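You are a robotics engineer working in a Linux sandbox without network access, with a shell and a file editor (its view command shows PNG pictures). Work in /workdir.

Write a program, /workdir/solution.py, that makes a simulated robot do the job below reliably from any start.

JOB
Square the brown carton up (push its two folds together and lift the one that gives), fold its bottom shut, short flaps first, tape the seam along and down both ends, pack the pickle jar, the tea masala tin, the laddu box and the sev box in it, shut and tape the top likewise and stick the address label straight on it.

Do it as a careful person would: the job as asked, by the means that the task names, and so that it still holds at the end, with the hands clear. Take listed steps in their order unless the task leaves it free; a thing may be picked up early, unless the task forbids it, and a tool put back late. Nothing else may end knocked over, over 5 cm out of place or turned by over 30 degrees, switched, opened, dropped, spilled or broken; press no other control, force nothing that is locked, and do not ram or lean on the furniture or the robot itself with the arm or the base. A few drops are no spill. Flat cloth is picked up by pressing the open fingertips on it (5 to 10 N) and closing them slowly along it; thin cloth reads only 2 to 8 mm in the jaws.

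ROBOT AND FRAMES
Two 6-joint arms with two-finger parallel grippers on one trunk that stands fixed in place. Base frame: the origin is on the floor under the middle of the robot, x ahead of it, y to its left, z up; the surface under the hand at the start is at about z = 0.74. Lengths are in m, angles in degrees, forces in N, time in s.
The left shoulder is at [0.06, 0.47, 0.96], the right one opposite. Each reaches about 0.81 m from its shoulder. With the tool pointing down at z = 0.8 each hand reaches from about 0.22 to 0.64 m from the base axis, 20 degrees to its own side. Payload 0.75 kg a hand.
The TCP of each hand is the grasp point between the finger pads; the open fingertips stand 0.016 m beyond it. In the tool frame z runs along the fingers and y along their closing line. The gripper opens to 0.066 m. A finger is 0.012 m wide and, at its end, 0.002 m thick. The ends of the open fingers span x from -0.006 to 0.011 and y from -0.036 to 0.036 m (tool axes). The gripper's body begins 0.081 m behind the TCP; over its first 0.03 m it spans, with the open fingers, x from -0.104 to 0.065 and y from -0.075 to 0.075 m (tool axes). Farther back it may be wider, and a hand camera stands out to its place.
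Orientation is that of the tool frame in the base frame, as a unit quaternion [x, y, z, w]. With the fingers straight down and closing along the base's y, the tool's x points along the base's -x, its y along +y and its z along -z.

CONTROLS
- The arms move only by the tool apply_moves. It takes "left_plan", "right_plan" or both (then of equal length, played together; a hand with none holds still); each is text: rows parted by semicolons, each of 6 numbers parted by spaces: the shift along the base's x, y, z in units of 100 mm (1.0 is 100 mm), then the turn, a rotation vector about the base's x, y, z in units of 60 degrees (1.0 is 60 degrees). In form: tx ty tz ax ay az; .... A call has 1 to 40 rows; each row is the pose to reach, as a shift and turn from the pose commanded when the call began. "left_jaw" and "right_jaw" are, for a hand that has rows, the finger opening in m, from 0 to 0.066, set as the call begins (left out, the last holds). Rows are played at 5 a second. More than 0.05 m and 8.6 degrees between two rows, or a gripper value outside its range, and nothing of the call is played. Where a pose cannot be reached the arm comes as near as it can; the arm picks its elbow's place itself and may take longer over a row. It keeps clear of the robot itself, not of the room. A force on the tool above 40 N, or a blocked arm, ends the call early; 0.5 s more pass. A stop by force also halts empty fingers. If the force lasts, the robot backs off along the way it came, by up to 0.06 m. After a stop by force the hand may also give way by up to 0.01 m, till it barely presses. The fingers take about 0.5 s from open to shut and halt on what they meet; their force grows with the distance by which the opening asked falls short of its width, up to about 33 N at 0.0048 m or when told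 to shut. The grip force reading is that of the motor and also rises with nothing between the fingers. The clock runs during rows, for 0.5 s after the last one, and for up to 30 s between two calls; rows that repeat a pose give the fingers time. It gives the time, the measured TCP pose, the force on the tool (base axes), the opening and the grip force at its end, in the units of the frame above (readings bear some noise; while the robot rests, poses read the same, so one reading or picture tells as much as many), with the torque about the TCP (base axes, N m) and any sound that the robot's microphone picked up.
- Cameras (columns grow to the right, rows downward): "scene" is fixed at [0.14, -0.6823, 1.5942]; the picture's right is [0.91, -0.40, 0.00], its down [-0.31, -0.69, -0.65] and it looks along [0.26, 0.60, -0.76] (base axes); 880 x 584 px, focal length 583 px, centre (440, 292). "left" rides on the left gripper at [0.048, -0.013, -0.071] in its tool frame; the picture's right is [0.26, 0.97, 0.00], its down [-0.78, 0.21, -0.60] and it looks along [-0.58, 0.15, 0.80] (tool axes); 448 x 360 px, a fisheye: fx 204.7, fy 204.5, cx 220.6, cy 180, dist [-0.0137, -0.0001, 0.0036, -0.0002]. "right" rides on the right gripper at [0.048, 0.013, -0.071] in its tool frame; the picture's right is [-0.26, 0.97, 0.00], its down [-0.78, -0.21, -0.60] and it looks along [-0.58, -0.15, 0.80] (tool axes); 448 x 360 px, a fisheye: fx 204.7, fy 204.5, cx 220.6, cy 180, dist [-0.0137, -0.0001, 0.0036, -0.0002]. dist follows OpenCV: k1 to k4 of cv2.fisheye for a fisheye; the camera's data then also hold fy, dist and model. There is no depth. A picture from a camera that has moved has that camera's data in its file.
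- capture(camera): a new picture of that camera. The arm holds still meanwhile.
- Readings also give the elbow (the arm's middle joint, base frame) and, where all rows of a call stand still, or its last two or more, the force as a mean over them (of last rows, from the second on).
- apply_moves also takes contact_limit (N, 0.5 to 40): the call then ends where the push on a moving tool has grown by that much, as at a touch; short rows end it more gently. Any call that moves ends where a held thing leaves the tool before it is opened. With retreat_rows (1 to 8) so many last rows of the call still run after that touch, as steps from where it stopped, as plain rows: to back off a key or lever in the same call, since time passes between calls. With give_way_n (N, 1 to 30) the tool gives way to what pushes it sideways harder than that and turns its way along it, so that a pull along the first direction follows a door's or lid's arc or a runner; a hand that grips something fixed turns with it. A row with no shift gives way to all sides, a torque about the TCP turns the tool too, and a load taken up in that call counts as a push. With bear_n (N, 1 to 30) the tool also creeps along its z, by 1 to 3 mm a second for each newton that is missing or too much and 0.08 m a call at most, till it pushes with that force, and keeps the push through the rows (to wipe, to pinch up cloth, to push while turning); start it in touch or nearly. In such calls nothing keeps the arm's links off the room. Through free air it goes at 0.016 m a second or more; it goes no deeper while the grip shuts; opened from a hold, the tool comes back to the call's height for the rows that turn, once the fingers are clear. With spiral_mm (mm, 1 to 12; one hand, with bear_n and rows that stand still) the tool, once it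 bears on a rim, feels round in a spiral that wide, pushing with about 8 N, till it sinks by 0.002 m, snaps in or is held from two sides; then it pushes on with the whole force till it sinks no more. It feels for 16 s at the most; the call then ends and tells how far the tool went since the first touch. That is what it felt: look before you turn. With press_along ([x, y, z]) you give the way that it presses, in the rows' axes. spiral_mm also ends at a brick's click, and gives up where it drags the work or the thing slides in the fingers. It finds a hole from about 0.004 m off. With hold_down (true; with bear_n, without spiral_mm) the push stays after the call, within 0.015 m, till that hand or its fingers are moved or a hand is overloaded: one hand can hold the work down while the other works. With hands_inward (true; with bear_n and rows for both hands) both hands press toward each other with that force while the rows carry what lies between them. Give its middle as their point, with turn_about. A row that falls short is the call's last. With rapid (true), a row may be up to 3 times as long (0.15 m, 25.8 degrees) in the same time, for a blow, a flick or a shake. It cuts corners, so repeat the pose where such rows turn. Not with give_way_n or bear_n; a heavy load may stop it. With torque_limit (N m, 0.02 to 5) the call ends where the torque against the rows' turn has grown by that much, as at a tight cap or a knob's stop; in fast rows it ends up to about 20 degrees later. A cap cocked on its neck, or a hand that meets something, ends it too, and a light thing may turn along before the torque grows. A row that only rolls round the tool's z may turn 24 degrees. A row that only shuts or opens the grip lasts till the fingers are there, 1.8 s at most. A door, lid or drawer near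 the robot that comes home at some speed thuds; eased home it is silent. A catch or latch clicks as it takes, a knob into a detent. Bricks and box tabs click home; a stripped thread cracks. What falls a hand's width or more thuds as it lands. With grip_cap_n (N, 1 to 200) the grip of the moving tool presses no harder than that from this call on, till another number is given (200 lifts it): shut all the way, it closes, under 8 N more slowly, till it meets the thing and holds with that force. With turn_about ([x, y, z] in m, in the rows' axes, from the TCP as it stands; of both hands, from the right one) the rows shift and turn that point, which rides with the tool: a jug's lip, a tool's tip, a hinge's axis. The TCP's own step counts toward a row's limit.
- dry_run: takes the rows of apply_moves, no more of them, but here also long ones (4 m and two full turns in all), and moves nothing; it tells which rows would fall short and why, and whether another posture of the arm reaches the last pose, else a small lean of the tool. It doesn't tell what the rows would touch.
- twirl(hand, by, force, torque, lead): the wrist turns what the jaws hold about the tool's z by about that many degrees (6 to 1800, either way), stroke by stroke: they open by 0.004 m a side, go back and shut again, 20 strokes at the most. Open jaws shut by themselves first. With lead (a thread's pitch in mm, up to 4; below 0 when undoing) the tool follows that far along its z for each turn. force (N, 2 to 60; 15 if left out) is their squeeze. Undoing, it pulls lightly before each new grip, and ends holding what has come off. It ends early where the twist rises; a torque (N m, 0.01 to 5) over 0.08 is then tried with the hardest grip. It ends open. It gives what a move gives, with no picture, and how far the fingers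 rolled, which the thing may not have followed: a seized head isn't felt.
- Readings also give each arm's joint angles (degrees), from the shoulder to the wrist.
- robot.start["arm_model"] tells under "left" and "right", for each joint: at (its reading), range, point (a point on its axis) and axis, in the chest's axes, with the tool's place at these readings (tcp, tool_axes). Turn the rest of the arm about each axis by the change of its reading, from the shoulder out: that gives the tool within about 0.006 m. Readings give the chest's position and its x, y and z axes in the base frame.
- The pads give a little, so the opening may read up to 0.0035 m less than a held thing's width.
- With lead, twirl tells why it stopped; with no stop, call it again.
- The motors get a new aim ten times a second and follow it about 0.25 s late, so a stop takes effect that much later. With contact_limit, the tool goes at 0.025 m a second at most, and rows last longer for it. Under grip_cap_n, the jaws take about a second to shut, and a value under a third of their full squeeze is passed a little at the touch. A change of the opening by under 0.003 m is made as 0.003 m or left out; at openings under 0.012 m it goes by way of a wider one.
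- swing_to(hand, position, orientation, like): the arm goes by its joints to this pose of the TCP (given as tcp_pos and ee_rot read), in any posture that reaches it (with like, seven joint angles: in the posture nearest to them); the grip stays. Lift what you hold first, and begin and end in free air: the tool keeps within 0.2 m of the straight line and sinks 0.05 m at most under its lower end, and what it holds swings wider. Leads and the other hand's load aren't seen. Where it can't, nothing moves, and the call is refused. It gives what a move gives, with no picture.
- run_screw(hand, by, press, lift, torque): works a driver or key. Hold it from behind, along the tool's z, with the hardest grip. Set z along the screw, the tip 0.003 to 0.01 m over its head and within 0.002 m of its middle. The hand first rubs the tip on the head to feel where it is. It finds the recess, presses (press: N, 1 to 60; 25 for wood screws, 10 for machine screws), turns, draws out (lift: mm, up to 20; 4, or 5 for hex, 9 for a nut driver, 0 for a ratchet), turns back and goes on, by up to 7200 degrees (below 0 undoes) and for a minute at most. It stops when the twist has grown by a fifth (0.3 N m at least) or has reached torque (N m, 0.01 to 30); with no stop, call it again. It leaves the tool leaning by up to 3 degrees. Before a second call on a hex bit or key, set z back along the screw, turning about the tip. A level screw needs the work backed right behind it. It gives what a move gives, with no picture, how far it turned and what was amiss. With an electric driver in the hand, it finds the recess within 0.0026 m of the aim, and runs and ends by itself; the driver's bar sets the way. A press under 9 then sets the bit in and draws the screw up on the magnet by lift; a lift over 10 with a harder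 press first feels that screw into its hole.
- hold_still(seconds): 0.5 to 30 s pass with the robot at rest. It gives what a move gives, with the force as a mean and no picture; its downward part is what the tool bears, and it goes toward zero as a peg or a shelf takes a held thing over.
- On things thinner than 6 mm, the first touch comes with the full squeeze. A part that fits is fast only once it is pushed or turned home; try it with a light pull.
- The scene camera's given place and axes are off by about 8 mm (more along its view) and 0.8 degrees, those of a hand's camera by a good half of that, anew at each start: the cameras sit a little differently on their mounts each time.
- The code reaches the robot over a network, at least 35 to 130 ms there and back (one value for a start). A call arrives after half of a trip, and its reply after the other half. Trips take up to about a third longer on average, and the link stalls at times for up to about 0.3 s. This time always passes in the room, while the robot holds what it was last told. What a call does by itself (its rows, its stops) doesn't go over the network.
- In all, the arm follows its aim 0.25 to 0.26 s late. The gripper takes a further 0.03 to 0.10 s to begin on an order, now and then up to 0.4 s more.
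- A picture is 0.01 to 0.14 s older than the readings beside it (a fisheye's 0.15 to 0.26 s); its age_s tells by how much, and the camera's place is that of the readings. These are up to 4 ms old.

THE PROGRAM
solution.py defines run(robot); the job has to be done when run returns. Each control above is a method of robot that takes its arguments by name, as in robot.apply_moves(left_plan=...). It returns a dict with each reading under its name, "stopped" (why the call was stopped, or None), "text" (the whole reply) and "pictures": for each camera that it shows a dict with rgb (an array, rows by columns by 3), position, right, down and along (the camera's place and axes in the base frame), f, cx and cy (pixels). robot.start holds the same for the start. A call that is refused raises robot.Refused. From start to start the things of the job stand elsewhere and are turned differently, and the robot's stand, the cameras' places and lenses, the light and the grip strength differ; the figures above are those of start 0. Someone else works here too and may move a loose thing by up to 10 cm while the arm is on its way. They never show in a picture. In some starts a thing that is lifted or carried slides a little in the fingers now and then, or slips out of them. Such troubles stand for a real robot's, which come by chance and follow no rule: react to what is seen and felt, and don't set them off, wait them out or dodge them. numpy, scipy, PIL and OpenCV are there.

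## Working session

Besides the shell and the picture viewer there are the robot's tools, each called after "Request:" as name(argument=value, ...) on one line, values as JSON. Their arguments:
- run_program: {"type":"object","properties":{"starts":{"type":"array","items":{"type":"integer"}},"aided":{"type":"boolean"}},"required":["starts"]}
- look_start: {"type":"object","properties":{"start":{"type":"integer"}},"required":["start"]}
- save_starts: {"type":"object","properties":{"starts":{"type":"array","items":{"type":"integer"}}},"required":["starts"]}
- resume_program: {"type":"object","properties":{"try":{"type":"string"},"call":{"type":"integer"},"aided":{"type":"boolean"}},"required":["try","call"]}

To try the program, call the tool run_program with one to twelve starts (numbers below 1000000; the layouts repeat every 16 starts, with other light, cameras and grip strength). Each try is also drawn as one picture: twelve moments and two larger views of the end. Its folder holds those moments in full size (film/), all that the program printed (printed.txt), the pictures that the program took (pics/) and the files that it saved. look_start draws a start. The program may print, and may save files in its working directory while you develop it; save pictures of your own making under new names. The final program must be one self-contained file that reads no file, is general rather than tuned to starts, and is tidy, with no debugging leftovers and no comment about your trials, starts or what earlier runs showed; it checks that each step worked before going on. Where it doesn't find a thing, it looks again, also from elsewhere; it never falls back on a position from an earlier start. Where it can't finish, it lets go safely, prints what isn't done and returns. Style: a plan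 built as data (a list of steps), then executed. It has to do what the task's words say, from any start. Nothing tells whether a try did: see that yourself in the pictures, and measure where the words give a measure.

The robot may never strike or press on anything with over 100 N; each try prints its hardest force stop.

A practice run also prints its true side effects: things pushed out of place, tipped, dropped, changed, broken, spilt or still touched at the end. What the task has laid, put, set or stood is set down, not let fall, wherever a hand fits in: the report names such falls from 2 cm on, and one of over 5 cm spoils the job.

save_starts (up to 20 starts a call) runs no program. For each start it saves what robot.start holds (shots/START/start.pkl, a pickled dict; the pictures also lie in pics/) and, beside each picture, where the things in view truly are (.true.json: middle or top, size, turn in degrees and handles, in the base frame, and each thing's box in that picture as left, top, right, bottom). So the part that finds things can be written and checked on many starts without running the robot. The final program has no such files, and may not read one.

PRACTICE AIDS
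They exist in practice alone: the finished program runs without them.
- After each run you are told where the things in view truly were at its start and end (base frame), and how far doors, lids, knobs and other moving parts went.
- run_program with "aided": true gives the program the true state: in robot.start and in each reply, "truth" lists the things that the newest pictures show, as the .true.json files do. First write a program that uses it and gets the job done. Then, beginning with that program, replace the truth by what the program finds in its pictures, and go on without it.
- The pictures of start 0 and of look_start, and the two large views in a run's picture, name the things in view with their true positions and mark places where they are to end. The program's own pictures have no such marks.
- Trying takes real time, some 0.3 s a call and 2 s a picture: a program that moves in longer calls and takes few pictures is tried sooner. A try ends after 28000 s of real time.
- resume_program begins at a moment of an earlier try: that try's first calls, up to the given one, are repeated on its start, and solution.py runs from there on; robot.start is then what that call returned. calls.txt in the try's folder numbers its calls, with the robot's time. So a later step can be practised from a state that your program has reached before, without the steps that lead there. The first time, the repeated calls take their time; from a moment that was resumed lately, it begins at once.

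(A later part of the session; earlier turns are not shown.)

```bash
cd /workdir; cat src/a_base.py src/b_arm.py
```

```text
"""Squares up a flat carton, tapes its bottom, packs it, tapes its top and labels it."""
import cv2
import numpy as np
from scipy import ndimage
from scipy.optimize import least_squares
from scipy.spatial.transform import Rotation

TABLE = 0.74
X, Y, Z = np.eye(3)
HANDS = ("left", "right")


class Failure(Exception):
    """A step did not work and could not be put right."""


# ---------------------------------------------------------------- geometry

def vec(*values):
    return np.array(values, float)


def unit(v):
    return np.asarray(v, float) / np.linalg.norm(v)


def rotation(vector):
    return cv2.Rodrigues(np.array(vector, float))[0]


def turn(axis, degrees):
    return rotation(unit(axis) * np.radians(degrees))


def rotvec(matrix):
    return Rotation.from_matrix(matrix).as_rotvec()


def wrap(degrees, period=360.0):
    return (degrees + period / 2) % period - period / 2


def heading(v):
    return np.degrees(np.arctan2(v[1], v[0]))


class Pose:
    """A rigid frame: origin p and axes R (columns)."""

    def __init__(self, p=(0, 0, 0), R=None):
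        self.p = np.array(p, float)
        self.R = np.eye(3) if R is None else np.array(R, float)

    def __matmul__(self, other):
        if isinstance(other, Pose):
            return Pose(self.p + self.R @ other.p, self.R @ other.R)
        return np.asarray(other, float) @ self.R.T + self.p

    def inv(self):
        return Pose(-self.R.T @ self.p, self.R.T)

    def shifted(self, by):
        return Pose(self.p + by, self.R)

    def ahead(self, distance):
        return Pose(self.p + distance * self.R[:, 2], self.R)

    def turned(self, axis, degrees, about=None):
        about = self.p if about is None else about
        R = turn(axis, degrees)
        return Pose(about + R @ (self.p - about), R @ self.R)

    def nudged(self, six):
        return Pose(self.p + six[:3], rotation(six[3:6]) @ self.R)

    def to(self, other):
        return np.r_[other.p - self.p, rotvec(other.R @ self.R.T)]

    def gap(self, other):
        six = self.to(other)
        return np.linalg.norm(six[:3]), np.degrees(np.linalg.norm(six[3:]))


def flat_pose(x, y, yaw, z=TABLE):
    return Pose((x, y, z), turn(Z, yaw))


def tool(point, along, closing):
    """The tool frame at a point, its fingers along one direction and closing along another."""
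    z = unit(along)
    y = unit(closing - np.dot(closing, z) * z)
    return Pose(point, np.column_stack([np.cross(y, z), y, z]))


# ---------------------------------------------------------------- cameras

class View:
    """A picture with its lens and the pose of its camera."""

    def __init__(self, picture):
        self.rgb = np.asarray(picture["rgb"])
        axes = np.column_stack([picture["right"], picture["down"], picture["along"]])
        self.pose = Pose(picture["position"], Rotation.from_matrix(axes).as_matrix())
        self.focal = vec(picture["f"], picture.get("fy", picture["f"]))
        self.centre = vec(picture["cx"], picture["cy"]) - 0.5
        self.dist = np.asarray(picture["dist"]) if picture.get("model") == "fisheye" else None

    def _bend(self, angle):
        return angle * (1 + sum(k * angle ** (2 * i + 2) for i, k in enumerate(self.dist)))

    def project(self, points, pose=None):
        q = (pose or self.pose).inv() @ points
        if self.dist is None:
            return q[..., :2] / np.maximum(q[..., 2:], 1e-3) * self.focal + self.centre
        r = np.maximum(np.linalg.norm(q[..., :2], axis=-1, keepdims=True), 1e-9)
        angle = np.minimum(np.arctan2(r, q[..., 2:]), 1.7)
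        return q[..., :2] / r * self._bend(angle) * self.focal + self.centre

    def rays(self, pixels):
        m = (np.asarray(pixels, float) - self.centre) / self.focal
        if self.dist is None:
            d = np.concatenate([m, np.ones_like(m[..., :1])], -1)
        else:
            r = np.maximum(np.linalg.norm(m, axis=-1, keepdims=True), 1e-9)
            angle = r.copy()
            for _ in range(5):
                angle += r - self._bend(angle)
            d = np.concatenate([m / r * np.sin(angle), np.cos(angle)], -1)
        return (d / np.linalg.norm(d, axis=-1, keepdims=True)) @ self.pose.R.T

    def on_level(self, pixels, z):
        d = self.rays(pixels)
        return self.pose.p + d * (z - self.pose.p[2]) / np.minimum(d[..., 2:], -1e-3)


# ---------------------------------------------------------------- arms

UPPER_ARM, FOREARM, HAND_LENGTH = vec(0.05955, 0, 0.3), 0.3, 0.1997
JOINT_RANGE = np.array([[-175, 175], [-104, 70], [2, 178], [-175, 175], [-105, 126], [-175, 175]], float)
TOOL_AXES = np.column_stack([-Z, Y, X])
SIDE = {"left": 1.0, "right": -1.0}
HAND_CORNERS = np.array([(x, y, z) for x in (-0.104, 0.065) for y in (-0.075, 0.075) for z in (-0.081, -0.16)]
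                        + [(0, -0.036, 0.016), (0, 0.036, 0.016)])


def other(hand):
    return HANDS[1 - HANDS.index(hand)]


def shoulder(hand):
    return vec(0.06, 0.47 * SIDE[hand], 0.96)


def chain(hand, q):
    """The points and axes of the six joints, and the tool's pose, at joint angles q."""
    s = -SIDE[hand]
    R = turn(Z, s * q[0])
    axes = [s * Z, R[:, 1], R[:, 1]]
    R = R @ turn(Y, q[1])
    elbow = shoulder(hand) + R @ UPPER_ARM
    R = R @ turn(Y, q[2] - 90)
    wrist = elbow + FOREARM * R[:, 0]
    axes.append(s * R[:, 0])
    R = R @ turn(X, s * q[3])
    axes.append(R[:, 1])
    R = R @ turn(Y, q[4]) @ turn(X, s * q[5])
    axes.append(s * R[:, 0])
    points = np.array([shoulder(hand)] * 2 + [elbow] + [wrist] * 3)
    return points, np.array(axes), Pose(wrist + HAND_LENGTH * R[:, 0], R @ TOOL_AXES)


def joints_for(hand, pose):
    """Joint angles for a tool pose, with the wrist bent forward, and the reach to spare."""
    s = -SIDE[hand]
    d = pose.p - HAND_LENGTH * pose.R[:, 2] - shoulder(hand)
    upper = np.linalg.norm(UPPER_ARM)
    spare = upper + FOREARM - np.linalg.norm(d)
    span = min(np.linalg.norm(d), upper + FOREARM - 1e-6)
    lean = np.degrees(np.arctan2(UPPER_ARM[0], UPPER_ARM[2]))
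    rise = np.degrees(np.arctan2(d[2], np.hypot(d[0], d[1])))
    at_shoulder = np.degrees(np.arccos((upper ** 2 + span ** 2 - FOREARM ** 2) / (2 * upper * span)))
    at_elbow = np.degrees(np.arccos((upper ** 2 + FOREARM ** 2 - span ** 2) / (2 * upper * FOREARM)))
    arm = [s * heading(d), 90 - rise - at_shoulder - lean, 180 - at_elbow + lean]
    W = (turn(Z, heading(d)) @ turn(Y, arm[1] + arm[2] - 90)).T @ pose.R @ TOOL_AXES.T
    roll, twist = np.degrees(np.arctan2(W[1, 0], -W[2, 0])), np.degrees(np.arctan2(W[0, 1], W[0, 2]))
    bend = np.degrees(np.arccos(np.clip(W[0, 0], -1, 1)))
    return vec(*arm, s * roll, bend, s * twist), spare


def jacobian(hand, q, point=None):
    """How a point of the tool shifts and turns per degree of each joint."""
    points, axes, pose = chain(hand, q)
    return np.radians(np.c_[np.cross(axes, (pose.p if point is None else point) - points), axes].T)


class ArmErrors:
    """What lies between an arm's readings and the truth: the joints' zeros and the camera's seat."""

    SPREAD = np.r_[1.5, 0.4, 0.6, 3.0, 3.0, 4.0, [0.004] * 3, [0.008] * 3]

    def __init__(self, hand, values=None):
        self.hand = hand
        self.values = np.zeros(12) if values is None else values

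    def true_pose(self, read, q):
        return chain(self.hand, q + self.values[:6])[2] @ chain(self.hand, q)[2].inv() @ read

    def read_pose(self, pose, q):
        return chain(self.hand, q - self.values[:6])[2] @ chain(self.hand, q)[2].inv() @ pose

    def true_camera(self, read, q):
        nominal = chain(self.hand, q)[2]
        return chain(self.hand, q + self.values[:6])[2] @ (nominal.inv() @ read).nudged(self.values[6:])


# ---------------------------------------------------------------- room to move

class Solid:
    """A block, or a cylinder about its z, that the arms must keep clear of."""

    def __init__(self, pose, half, cylinder=False):
        self.pose, self.half, self.cylinder = pose, np.array(half, float), cylinder

    def distance(self, points):
        local = np.abs((points - self.pose.p) @ self.pose.R)
        if self.cylinder:
            local[..., 0], local[..., 1] = np.hypot(local[..., 0], local[..., 1]), 0
        out = local - self.half
        return np.linalg.norm(np.maximum(out, 0), axis=-1) + np.minimum(out.max(-1), 0)


FINGER_BALLS = [(0.002, 0.001, 0.012, 0.005)] + [
    (side * x, y, z, radius) for side in (-1, 1) for x, y, z, radius in
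    ((0.005, 0.004, 0.0, 0.006), (0.01, 0.007, -0.017, 0.009), (0.016, 0.011, -0.04, 0.012), (0.014, 0.012, -0.063, 0.014))]
BODY_BALLS = ([(x, y, -0.098, 0.018) for x in (-0.012, 0.012) for y in (-0.058, -0.03, 0, 0.03, 0.058)]
              + [(0, 0, -0.125, 0.035), (0, 0, -0.16, 0.037), (0, 0, -0.2, 0.044)] + [(-0.045, 0, -0.125, 0.02)]
              + [(-0.081, y, z, 0.023) for y in (-0.008, 0.008) for z in (-0.104, -0.135)])
FINGERS = 2 * len(FINGER_BALLS)


def hand_balls(hand, width):
    """Balls (x, y, z and radius, in the tool's frame) that cover a hand; those of the fingers come first."""
    fingers = [(x, side * (y + width / 2), z, radius) for side in (-1, 1) for x, y, z, radius in FINGER_BALLS]
    return np.array(fingers + BODY_BALLS + [(0.05, -0.013 * SIDE[hand], z, 0.017) for z in (-0.083, -0.1)])


def arm_balls(hand, q, on_tool):
    points, _, pose = chain(hand, q)
    links = [(*(points[0] + t * (points[2] - points[0])), 0.045) for t in (0.6, 0.8, 1.0)]
    links += [(*(points[2] + t * (points[3] - points[2])), 0.036) for t in np.arange(1, 7) / 7]
    return np.r_[np.c_[pose @ on_tool[:, :3], on_tool[:, 3]], links]


def apart(a, b):
    """The least gap between two sets of balls, or between each pair of two series of sets."""
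    gaps = np.linalg.norm(a[..., :, None, :3] - b[..., None, :, :3], axis=-1) - a[..., :, None, 3] - b[..., None, :, 3]
    return gaps.min((-1, -2))


def ease(hand, poses):
    """The joint angles along poses, and how far they keep from all limits, reckoned as a length."""
    angles, spare = (np.array(part) for part in zip(*(joints_for(hand, pose) for pose in poses)))
    limits = min((angles - JOINT_RANGE[:, 0]).min(), (JOINT_RANGE[:, 1] - angles).min(), angles[:, 4].min() - 12) - 3
    leap = 60 - np.abs(np.diff(angles, axis=0)).max(initial=0)
    return angles, min(spare.min() - 0.004, 0.002 * limits, 0.002 * leap)
```

```bash
cd /workdir; cat src/c_rig.py src/d_edges.py src/f_carton.py
```

```text
def friction_band(q):
    """How far each joint's order must lead its angle, in degrees, to move it backward and forward."""
    lever = (np.linalg.norm(UPPER_ARM) * np.sin(np.radians(q[1] + 11.2)) + FOREARM * np.sin(np.radians(q[1] + q[2]))) / 0.55
    half = vec(0.25, 0.4 + 1.0 * lever, 0.55, 0.22, 0.3, 0.2)
    middle = vec(0, -0.6 * lever, 0, 0, 0, 0)
    return middle - half, middle + half


class Rig:
    """Moves the two arms along paths given in true coordinates, and takes pictures."""

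    def __init__(self, robot):
        self.robot = robot
        self.state = robot.start
        self.errors = {hand: ArmErrors(hand) for hand in HANDS}
        self.aim, self.wish, self.lead = {}, {}, {hand: np.zeros(6) for hand in HANDS}
        self.load = {hand: np.zeros((0, 4)) for hand in HANDS}
        self.solids = {"table": [Solid(Pose((0.7, 0, TABLE - 0.1)), (0.52, 1.0, 0.1))],
                       "trunk": [Solid(Pose((-0.1, 0, 0.63)), (0.275, 0.7, 0.205))]}
        for hand in HANDS:
            self.sync(hand)

    def read(self, hand):
        return Pose(self.state[hand + "_tcp_pos"], Rotation.from_quat(self.state[hand + "_ee_rot"]).as_matrix())

    def joints(self, hand):
        return np.delete(np.array(self.state[hand + "_joint angles"], float), 2)

    def width(self, hand):
        return self.state[hand + "_width"]

    def force(self, hand):
        return np.array(self.state[hand + "_ft_force"], float)

    def pose(self, hand):
        """Where the tool truly is."""
        return self.errors[hand].true_pose(self.read(hand), self.joints(hand))

    def true_joints(self, hand):
        return self.wish[hand] + self.errors[hand].values[:6]

    def goal(self, hand):
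        """Where the tool was last told to be."""
        return chain(hand, self.true_joints(hand))[2]

    def sync(self, hand):
        """Takes the arm's present place as the one it was told, so that the next move makes up for the rest."""
        self.wish[hand] = joints_for(hand, self.read(hand))[0]
        self.aim[hand] = chain(hand, self.wish[hand] + self.lead[hand])[2]

    def move(self, left=None, right=None, speed=0.12, spin=35.0, jaws=None, rest=0, by_joints=False, free=True,
             **options):
        """Takes the hands through waypoints in step with each other. Returns why it stopped early, if it did.

        free names the hands that end in free air (True: all that move)."""
        ways = {hand: [way] if isinstance(way, Pose) else list(way)
                for hand, way in zip(HANDS, (left, right)) if way is not None}
        free = list(ways) if free is True else free or ()
        for hand in jaws or ():
            ways.setdefault(hand, [self.goal(hand)])
        count = max(len(way) for way in ways.values())
        ways = {hand: [self.goal(hand)] + way + [way[-1]] * (count - len(way)) for hand, way in ways.items()}
        rows = self._orders(self._paced(ways, min(speed / 5, 0.04), min(spin / 5, 7.0), by_joints))
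        rows += [rows[-1]] * rest
        options.update({hand + "_jaw": float(np.clip(width, 0, 0.066)) for hand, width in (jaws or {}).items()})
        size = int(np.ceil(len(rows) / np.ceil(len(rows) / 40)))
        for first in range(0, len(rows), size):
            stopped = self._play(rows[first:first + size], options)
            if stopped:
                return stopped
        LOG('   mv', self.robot.n, *[(h[0], (self.goal(h).to(self.pose(h)) * np.repeat([1000, 57.3], 3)).round(0).astype(int).tolist(), self.force(h).round(0).astype(int).tolist()) for h in ways])
        for hand in free:
            self.sync(hand)
        return None

    def balls(self, hand, angles=None, width=None):
        """The balls that cover an arm and its load at each of a series of true joint angles."""
        angles = [self.true_joints(hand)] if angles is None else angles
        on_tool = np.r_[hand_balls(hand, self.width(hand) if width is None else width), self.load[hand]]
        return np.array([arm_balls(hand, q, on_tool) for q in angles])

    def gaps(self, balls, touch=(), ignore=()):
        """For each set of balls, its least gap to the things in the room. The fingers may touch some of them."""
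        least = np.full(len(balls), 1.0)
        for name, solids in self.solids.items():
            part = balls[:, FINGERS:] if name in touch else balls
            for solid in solids if name not in ignore else ():
                least = np.minimum(least, (solid.distance(part[..., :3]) - part[..., 3]).min(1))
        return least

    def room(self, hand, poses, width=None, touch=(), ignore=(), alone=True):
        """How much room an arm has along poses: the least of its gaps and of what keeps it from its limits."""
        angles, slack = ease(hand, poses)
        if slack < 0:
            return slack - 0.1
        balls = self.balls(hand, angles, width)
        beside = 1.0 if alone else apart(balls, self.balls(other(hand))).min() - 0.02
        return min(slack, beside, self.gaps(balls, touch, ignore).min())

    def travel(self, left=None, right=None, jaws=None, speed=0.25, spin=42.0, rest=0):
        """Takes the hands through free air to poses, round whatever stands in the way."""
        targets = {hand: pose for hand, pose in zip(HANDS, (left, right)) if pose is not None}
        widths = {hand: (jaws or {}).get(hand, self.width(hand)) for hand in HANDS}
        ends = {hand: (self.true_joints(hand), joints_for(hand, targets[hand])[0] if hand in targets
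                       else self.true_joints(hand)) for hand in HANDS}
        for routes in self._routes(ends, widths):
            ways = {hand: [chain(hand, q)[2] for q in routes[hand][1:]] for hand in targets}
            stopped = self.move(**ways, jaws=jaws, speed=speed, spin=spin, rest=rest, by_joints=True)
            if stopped:
                raise Failure("an arm was stopped on its way: " + stopped)
            return
        raise Failure("there is no free way for the " + " and ".join(targets) + " arm")

    def _routes(self, ends, widths):
        """Series of joint angles from start to end for both arms that keep clear of everything."""
        dice = np.random.default_rng(0)

        def sweep(hand, route):
            share = np.linspace(0, 1, 13)[:, None]
            return self.balls(hand, np.concatenate([a + share * (b - a) for a, b in zip(route, route[1:])]), widths[hand])

        def clear(gaps, *sweeps):
            gone = np.r_[0, np.cumsum(sum(np.linalg.norm(np.diff(balls[:, 0], axis=0), axis=1) for balls in sweeps))]
            first, last = (min(0.7 * gap, gap - 0.003) for gap in gaps[[0, -1]])
            return (gaps >= np.minimum(np.minimum(first + 0.12 * gone, last + 0.12 * (gone[-1] - gone)), 0.022)).all()

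        def detours(hand):
            start, end = ends[hand]
            yield [start, start + (end - start) / 3, end + (start - end) / 3, end]
            if np.abs(end - start).max() > 1.0:
                for size in np.linspace(0.03, 0.25, 150):
                    vias = []
                    for q, far in ((start, end), (end, start)):
                        pose = chain(hand, q + dice.uniform(0, 0.3) * (far - q) * dice.integers(2))[2]
                        pose = pose.shifted(size * (dice.normal(size=3) * 0.4 + Z * dice.random())).ahead(-size * dice.random())
                        angles, slack = ease(hand, [pose])
                        vias += [angles[0]] if slack > 0.004 else []
                    if len(vias) == 2:
                        yield [start, *vias, end]

        found = {hand: [] for hand in HANDS}
        sources = {hand: detours(hand) for hand in HANDS}
        for _ in range(150):
            for hand in HANDS:
                route = next(sources[hand], None)
                balls = None if route is None else sweep(hand, route)
                if route is not None and clear(self.gaps(balls), balls):
                    found[hand].append((route, balls))
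                    for partner, others in found[other(hand)][:6]:
                        if clear(apart(balls, others) - 0.015, balls, others):
                            yield {hand: route, other(hand): partner}

    def settle(self, left=None, right=None, within=0.002, tries=3, **options):
        """Moves to poses in free air and corrects till the hands are there."""
        targets = {hand: pose for hand, pose in zip(HANDS, (left, right)) if pose is not None}
        stopped = self.move(**targets, rest=1, **options)
        for _ in range(tries):
            off = {hand: pose for hand, pose in targets.items()
                   if (np.array(self.pose(hand).gap(pose)) > (within, 600 * within)).any()}
            if stopped or not off:
                break
            stopped = self.move(**off, speed=0.04, rest=1)
        return stopped

    def _paced(self, ways, stride, swing, by_joints):
        """True joint angles at even paces along the ways."""
        dense = {hand: [way[0]] for hand, way in ways.items()}
        for hand, way in ways.items():
            q = self.true_joints(hand)
            for b in way[1:]:
                start, q = q, joints_for(hand, b)[0]
                parts = np.linspace(0, 1, 25)[1:] if by_joints else [1.0]
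                dense[hand] += [chain(hand, start + t * (q - start))[2] if t < 1 else b for t in parts]
        costs = np.max([[max(a.gap(b)[0] / stride, a.gap(b)[1] / swing, 1e-6) for a, b in zip(way, way[1:])]
                        for way in dense.values()], axis=0)
        clock = np.r_[0, np.cumsum(costs)]
        ticks = np.linspace(0, clock[-1], int(np.ceil(clock[-1])) + 1)[1:]
        paces = {hand: [self.true_joints(hand)] for hand in ways}
        for place in np.interp(ticks, clock, np.arange(len(clock))):
            for hand, way in dense.items():
                i = min(int(place), len(way) - 2)
                pose = way[i].nudged((place - i) * way[i].to(way[i + 1]))
                q, spare = joints_for(hand, pose)
                if (spare < 0.004 or (q < JOINT_RANGE[:, 0] + 3).any() or (q > JOINT_RANGE[:, 1] - 3).any()
                        or np.abs(q - paces[hand][-1]).max() > 45):
                    raise Failure(f"the {hand} arm can't follow its path {q.round(0)} {spare:.3f}")
                paces[hand].append(q)
        return paces

    def _orders(self, paces):
        """Rows of (pose to order, angles wished, lead), with each joint led by what its friction takes."""
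        rows = [{hand: (self.aim[hand], self.wish[hand], self.lead[hand]) for hand in paces}]
        for k in range(1, len(next(iter(paces.values())))):
            row = {}
            for hand, angles in paces.items():
                wish = angles[k] - self.errors[hand].values[:6]
                lead = np.clip(rows[-1][hand][2] + 4 * (angles[k] - angles[k - 1]), *friction_band(wish))
                row[hand] = (chain(hand, wish + lead)[2], wish, lead)
            last = rows[-1]
            parts = int(np.max([np.array(last[hand][0].gap(row[hand][0])) / (0.048, 8.3) for hand in row])) + 1
            rows += [{hand: (last[hand][0].nudged(t * last[hand][0].to(row[hand][0])), *row[hand][1:]) for hand in row}
                     for t in np.arange(1, parts + 1) / parts]
        return rows[1:]

    def _play(self, rows, options):
        scale = np.repeat([10.0, 3 / np.pi], 3)
        plans = {hand + "_plan": ";".join(" ".join(f"{v:.5f}" for v in self.aim[hand].to(row[hand][0]) * scale)
                                          for row in rows) for hand in rows[0]}
        self.state = self.robot.apply_moves(**plans, **options)
        stopped = self.state["stopped"] or ("out of reach" if "out of reach" in self.state["text"] else None)
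        for hand, last in rows[-1].items():
            self.aim[hand], self.wish[hand], self.lead[hand] = last
            if stopped:
                self.lead[hand] = np.zeros(6)
                self.sync(hand)
        return stopped

    def view(self, camera):
        view = View(self.robot.capture(camera=camera)["pictures"][camera])
        if camera in HANDS:
            view.read, view.joints = view.pose, self.joints(camera)
            view.pose = self.errors[camera].true_camera(view.read, view.joints)
        return view


# ---------------------------------------------------------------- edges in pictures

def sample(image, pixels):
    return ndimage.map_coordinates(image, [pixels[..., 1], pixels[..., 0]], order=1, mode="nearest")


def inside_picture(view, pixels, margin=3):
    height, width = view.rgb.shape[:2]
    return ((pixels >= margin) & (pixels <= vec(width - 1 - margin, height - 1 - margin))).all(-1)


def dark_areas(view, level=70):
    """Where the fingers, the arms and the rim of the lens hide the scene."""
    dark = (cv2.GaussianBlur(view.rgb, (0, 0), 1.0)[..., 0] < level).astype(np.uint8)
    dark = cv2.morphologyEx(dark, cv2.MORPH_OPEN, np.ones((7, 7), np.uint8))
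    return cv2.dilate(dark, np.ones((7, 7), np.uint8)).astype(np.float32)


def spread(segments, pitch=0.008, trim=0.004):
    """Points along segments (start, end, inward direction), each with its tangent and inward direction."""
    rows = []
    for a, b, inward in segments:
        length = np.linalg.norm(b - a)
        for t in np.linspace(trim, length - trim, max(2, int(length / pitch))):
            rows.append([a + (b - a) * t / length, (b - a) / length, inward])
    return np.array(rows)


def trace(view, image, marks, reach, hidden=None, line=False):
    """Looks across each mark for a fall of the image from its inner to its outer side, or for a thin valley.

    Returns the pixel found, the normal there and the strength of the find (0 where it is hidden)."""
    at = view.project(marks[:, 0])
    tangent = view.project(marks[:, 0] + 0.001 * marks[:, 1]) - at
    tangent /= np.linalg.norm(tangent, axis=1, keepdims=True) + 1e-9
    normal = tangent[:, ::-1] * vec(1, -1)
    inward = view.project(marks[:, 0] + 0.001 * marks[:, 2]) - at
    normal *= np.where((normal * inward).sum(1) > 0, -1.0, 1.0)[:, None]
    steps = np.arange(-reach - 4, reach + 4.01, 0.5)
    across = at[:, None] + steps[None, :, None] * normal[:, None]
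    profile = np.mean([sample(image, across + k * tangent[:, None]) for k in (-2, -1, 0, 1, 2)], axis=0)
    if line:
        response = ndimage.gaussian_filter1d(profile, 3.0, order=2, axis=1) * 30
    else:
        response = -ndimage.gaussian_filter1d(profile, 2.0, order=1, axis=1) * 6
    weighted = response * (np.abs(steps) <= reach) * (1 - 0.4 * (steps / reach) ** 2)
    best = np.clip(weighted.argmax(1), 1, len(steps) - 2)
    low, mid, high = (response[np.arange(len(best)), best + k] for k in (-1, 0, 1))
    offset = steps[best] + 0.5 * np.clip(0.5 * (low - high) / np.minimum(low - 2 * mid + high, -1e-9), -1, 1)
    found = at + offset[:, None] * normal
    seen = inside_picture(view, found) & (mid >= low) & (mid >= high)
    if hidden is not None:
        seen &= (sample(hidden, found) < 0.1) & (sample(hidden, at) < 0.1)
    return found, normal, np.where(seen, mid, 0.0)


# ---------------------------------------------------------------- the erected carton

WALLS = {"front": (Y, LENGTH / 2, 0.048), "back": (-Y, LENGTH / 2, 0.048),
         "left": (-X, WIDTH / 2, 0.044), "right": (X, WIDTH / 2, 0.044)}
ENDS = {"bottom": -1.0, "top": 1.0}


def cos_sin(degrees):
    return np.cos(np.radians(degrees)), np.sin(np.radians(degrees))


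class Carton:
    """The carton's pose (x along it, z toward its top), the angle of its corner and those of its flaps (90: shut)."""

    def __init__(self, pose, corner=90.0, flaps=None):
        self.pose, self.corner = pose, corner
        self.flaps = {(wall, end): 0.0 for wall in WALLS for end in ENDS}
        self.flaps.update(flaps or {})

    def moved(self, pose):
        return Carton(pose, self.corner, self.flaps)

    def wall(self, name):
        """The frame of a wall: in its middle, y outward and z toward the carton's top."""
        c, s = cos_sin(self.corner)
        side = WALLS[name][0].sum()
        middle, out = (vec(-c, s, 0) * WIDTH / 2, Y) if name in ("front", "back") else (X * LENGTH / 2, vec(s, c, 0))
        return self.pose @ Pose(side * (middle + out * BOARD / 2), np.column_stack([np.cross(side * out, Z), side * out, Z]))

    def flap(self, name, end, angle=None):
        """The frame of a flap: on its hinge, y out of its outer face and z toward its free edge."""
        angle = self.flaps[name, end] if angle is None else angle
        return self.wall(name) @ Pose(ENDS[end] * WALLS[name][2] * Z, turn(Y, 90 - 90 * ENDS[end]) @ turn(X, angle))

    def panels(self):
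        """Walls and flaps as solids, by name."""
        panels = {}
        for name, (_, half, height) in WALLS.items():
            panels[name] = Solid(self.wall(name), (half + BOARD / 2, BOARD / 2, height))
            for end in ENDS:
                panels[name, end] = Solid(self.flap(name, end).ahead(FLAP / 2), (half - 0.003, BOARD / 2, FLAP / 2))
        return panels
```

```bash
cd /workdir/dev; python3 show.py -k scene -crop 280,0,680,300 -c 4 -s 1.0; cat harness.py | head -190
```

```text
/workdir/runs/046_start1 17


# ================= dev harness (not in the final program)
import pickle, json, time, traceback, os, sys
np.set_printoptions(precision=4, suppress=True, linewidth=200)


class Spy:
    def __init__(self, robot):
        self._r = robot
        self.start = robot.start
        self.Refused = robot.Refused
        self.n = globals().get('RESUME_CALL', 0)
        self.last = robot.start
        self.truth = {t['name']: t for t in robot.start.get('truth', [])}
        self.f = open('log.pkl', 'wb')
        self.tag = ''

    def __getattr__(self, name):
        def call(**kw):
            self.n += 1
            r = getattr(self._r, name)(**kw)
            if 'time_s' in r and 'left_tcp_pos' in r:
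                self.last = r
            for t in r.get('truth', []) or []:
                self.truth[t['name']] = t
            self.fresh = r.get('truth', []) or []
            rec = {k: v for k, v in r.items() if k != 'pictures'}
            pickle.dump(dict(n=self.n, name=name, kw=kw, reply=rec, tag=self.tag,
                             state={k: v for k, v in self.last.items() if k not in ('pictures', 'text', 'truth', 'arm_model')}), self.f)
            self.f.flush()
            if r.get('stopped'):
                LOG(f'  [{self.n}] stopped:', r['stopped'])
            extra = {k: v for k, v in r.items() if any(w in k for w in ('sound', 'heard', 'short', 'note'))}
            if extra:
                LOG(f'  [{self.n}]', extra)
            return r
        return call


_logf = None


def LOG(*a):
    global _logf
    if _logf is None:
        _logf = open('log.txt', 'w')
    print(*a, file=_logf, flush=True)


def save_state(robot, **things):
    """Keeps what the program knows, for resume_program from this call."""
    def enc(o):
        if isinstance(o, Rig):
            return {k: v for k, v in o.__dict__.items() if k not in ('robot', 'state')}
        return o
    import copyreg
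    sys.modules['solmod'] = _module()
    pickle.dump({k: _plain(enc(v)) for k, v in things.items()}, open(f'state_{robot.n}.pkl', 'wb'))
    LOG('== state saved at call', robot.n, robot.tag, 't', robot.last['time_s'])


def _module():
    import types
    return types.ModuleType('solmod')


def _plain(o):
    if isinstance(o, dict):
        return {k: _plain(v) for k, v in o.items()}
    if isinstance(o, (list, tuple)):
        return type(o)(_plain(v) for v in o)
    if hasattr(o, '__dict__') and type(o).__name__ in globals() and not isinstance(o, np.ndarray):
        return {'__cls__': type(o).__name__, **{k: _plain(v) for k, v in o.__dict__.items() if k not in ('robot', 'state', 'rig')}}
    return o


def _live(o):
    if isinstance(o, dict):
        d = {k: _live(v) for k, v in o.items() if k != '__cls__'}
        if '__cls__' in o:
            obj = object.__new__(globals()[o['__cls__']]); obj.__dict__.update(d); return obj
        return d
    if isinstance(o, (list, tuple)):
        return type(o)(_live(v) for v in o)
    return o


def load_state(rig):
    d = _live(pickle.load(open(f'/workdir/runs/{RESUME_TRY}/state_{RESUME_CALL}.pkl', 'rb')))
    rig.__dict__.update(d.pop('rig'))
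    return d


def mount_of(rig, h):
    return Pose(vec(0.048, -0.013 * SIDE[h], -0.071), np.column_stack([vec(0.26 * SIDE[h], 0.97, 0), vec(-0.78, 0.21 * SIDE[h], -0.6), vec(-0.58, 0.15 * SIDE[h], 0.8)]))


def look_pose(h, target, along, closing, dist, up=0.25):
    R = tool(vec(0, 0, 0), along, closing).R
    M = mount_of(None, h)
    return Pose(target - R @ (dist * unit(M.R @ vec(0, -up, 1)) + M.p), R)


_oldview = Rig.view


def _view(self, camera):
    v = _oldview(self, camera)
    os.makedirs('v', exist_ok=True)
    pickle.dump(_plain(v), open(f'v/{self.robot.n:04d}_{camera}.pkl', 'wb'))
    return v


Rig.view = _view


def TR(robot, *words):
    out = []
    for n, t in robot.truth.items():
        if not words or any(w in n for w in words):
            out.append(n.replace('brown carton', 'C') + ':' + (str(t['now']) if 'now' in t else str(t.get('centre', t.get('top'))) + f"/{t.get('yaw')}/{t.get('tilt', '')}"))
    LOG('   truth', '; '.join(out))


def box_from_truth(T):
    """Box frame (x left->right wall, z to top flaps, front wall at +y) and squareness from a truth list."""
    T = {t['name'].replace('brown carton', '').strip(): t for t in T if 'brown carton' in t['name']}
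    th0 = T['left wall']['now'] if 'left wall' in T else 180 - T['back wall']['now'] if 'back wall' in T else 90.
    def pts(th):
        c, s = np.cos(np.radians(th)), np.sin(np.radians(th))
        W = {'front': vec(-0.07 * c, 0.07 * s + 0.002, 0), 'back': vec(0.07 * c, -0.07 * s - 0.002, 0),
             'left': vec(-0.105 - 0.002 * s, -0.002 * c, 0), 'right': vec(0.105 + 0.002 * s, 0.002 * c, 0)}
        out = []
        for n, t in T.items():
            w = n.split()
            if n == '': out.append((W['front'], t['centre']))
            elif w[-1] == 'wall': out.append((W[w[0]], t['centre']))
            elif w[-1] == 'flap': out.append((W[w[0]] + Z * (0.048 if w[0] in ('front', 'back') else 0.044) * (1 if w[1] == 'top' else -1), t['pivot']))
        return np.array([o[0] for o in out]), np.array([o[1] for o in out])
    a, b = pts(th0)
    if len(a) < 3: return None, th0, {}
    R = Rotation.align_vectors(b - b.mean(0), a - a.mean(0))[0].as_matrix()
    return Pose(b.mean(0) - R @ a.mean(0), R), th0, {''.join(x[0] for x in n.split()[:2]).replace('ba', 'k'): t['now'] for n, t in T.items() if 'flap' in n}


def BOX(rig, tag='', cams=('scene',)):
    T = {}
    for cam in cams:
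        rig.view(cam)
        T.update({t['name']: t for t in rig.robot.fresh})
    B, th, flaps = box_from_truth(list(T.values()))
    if B is not None:
        LOG(f'  BOX {tag} [{rig.robot.n}] p', B.p.round(4), 'x', round(heading(B.R[:, 0]), 1), round(np.degrees(np.arcsin(B.R[2, 0])), 1), 'z up', round(np.degrees(np.arccos(np.clip(B.R[2, 2], -1, 1))), 1), 'th', th, flaps)
    return B, th, flaps


def TRUE_CARTON(rig, tag='', cams=('scene',), old=None):
    T = {}
    for cam in cams:
        rig.view(cam)
        T.update({t['name']: t for t in rig.robot.fresh})
    B, th, _ = box_from_truth(list(T.values()))
    flaps = dict(old.flaps) if old else {}
    flaps.update({tuple(n.split()[2:4]): t['now'] for n, t in T.items() if 'flap' in n})
    K = Carton(B, th, flaps) if not (old and globals().get('FAKE')) else old
    LOG(f'  K {tag} [{rig.robot.n}]', B.p.round(3), 'x', round(heading(B.R[:, 0]), 1), round(np.degrees(np.arcsin(B.R[2, 0])), 1), 'zup', round(np.degrees(np.arccos(np.clip(B.R[2, 2], -1, 1))), 1), 'th', th,
        ' '.join(e + ':' + ','.join(str(round(K.flaps[w, e])) + ('' if f'brown carton {w} {e} flap' in T else '?') for w in WALLS) for e in ENDS))
    rig.solids['carton'] = list(K.panels().values())
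    return K


def TRUE_WORLD(rig, start):
    T = {}
    for s in (start % 16, start % 16 + 16):
        for c in ('scene', 'left', 'right'):
            for t in json.load(open(f'/workdir/shots/{s}/pics/000_{c}.true.json'))['things']: T.setdefault(t['name'], t)
    if start % 16 == 1: T['red tape gun'] = dict(centre=[0.446, -0.28, 0.769], yaw=-7)
    for n in ('pickle jar', 'tea masala tin', 'laddu box', 'sev box', 'yellow tray'):
        t = T[n]; rig.solids[n] = [Solid(Pose(t['centre'], turn(Z, t['yaw'])), np.array(t['size']) / 2, 'jar' in n or 'tin' in n)]
    t = T['address label']; rig.solids['feeder'] = [Solid(Pose((*t['centre'][:2], 0.778), turn(Z, t['yaw'])), (0.055, 0.09, 0.038))]
    t = T['red tape gun']; G = flat_pose(*t['centre'][:2], t['yaw'], 0.769) @ Pose((0.139, -0.055, 0))
    rig.solids['gun'] = [Solid(G @ Pose((-0.107, 0.06, 0)), (0.052, 0.052, 0.029), True), Solid(G @ Pose((-0.23, 0.038, 0)), (0.062, 0.012, 0.018)), Solid(G @ Pose((-0.06, 0.01, 0)), (0.075, 0.025, 0.029))]
    rig.solids['leaflet'] = [Solid(Pose((0.61, 0, TABLE), turn(Y, 30)) @ Pose((0.1, 0, 0.15)), (0.1, 0.25, 0.17))]
    return T, G
```

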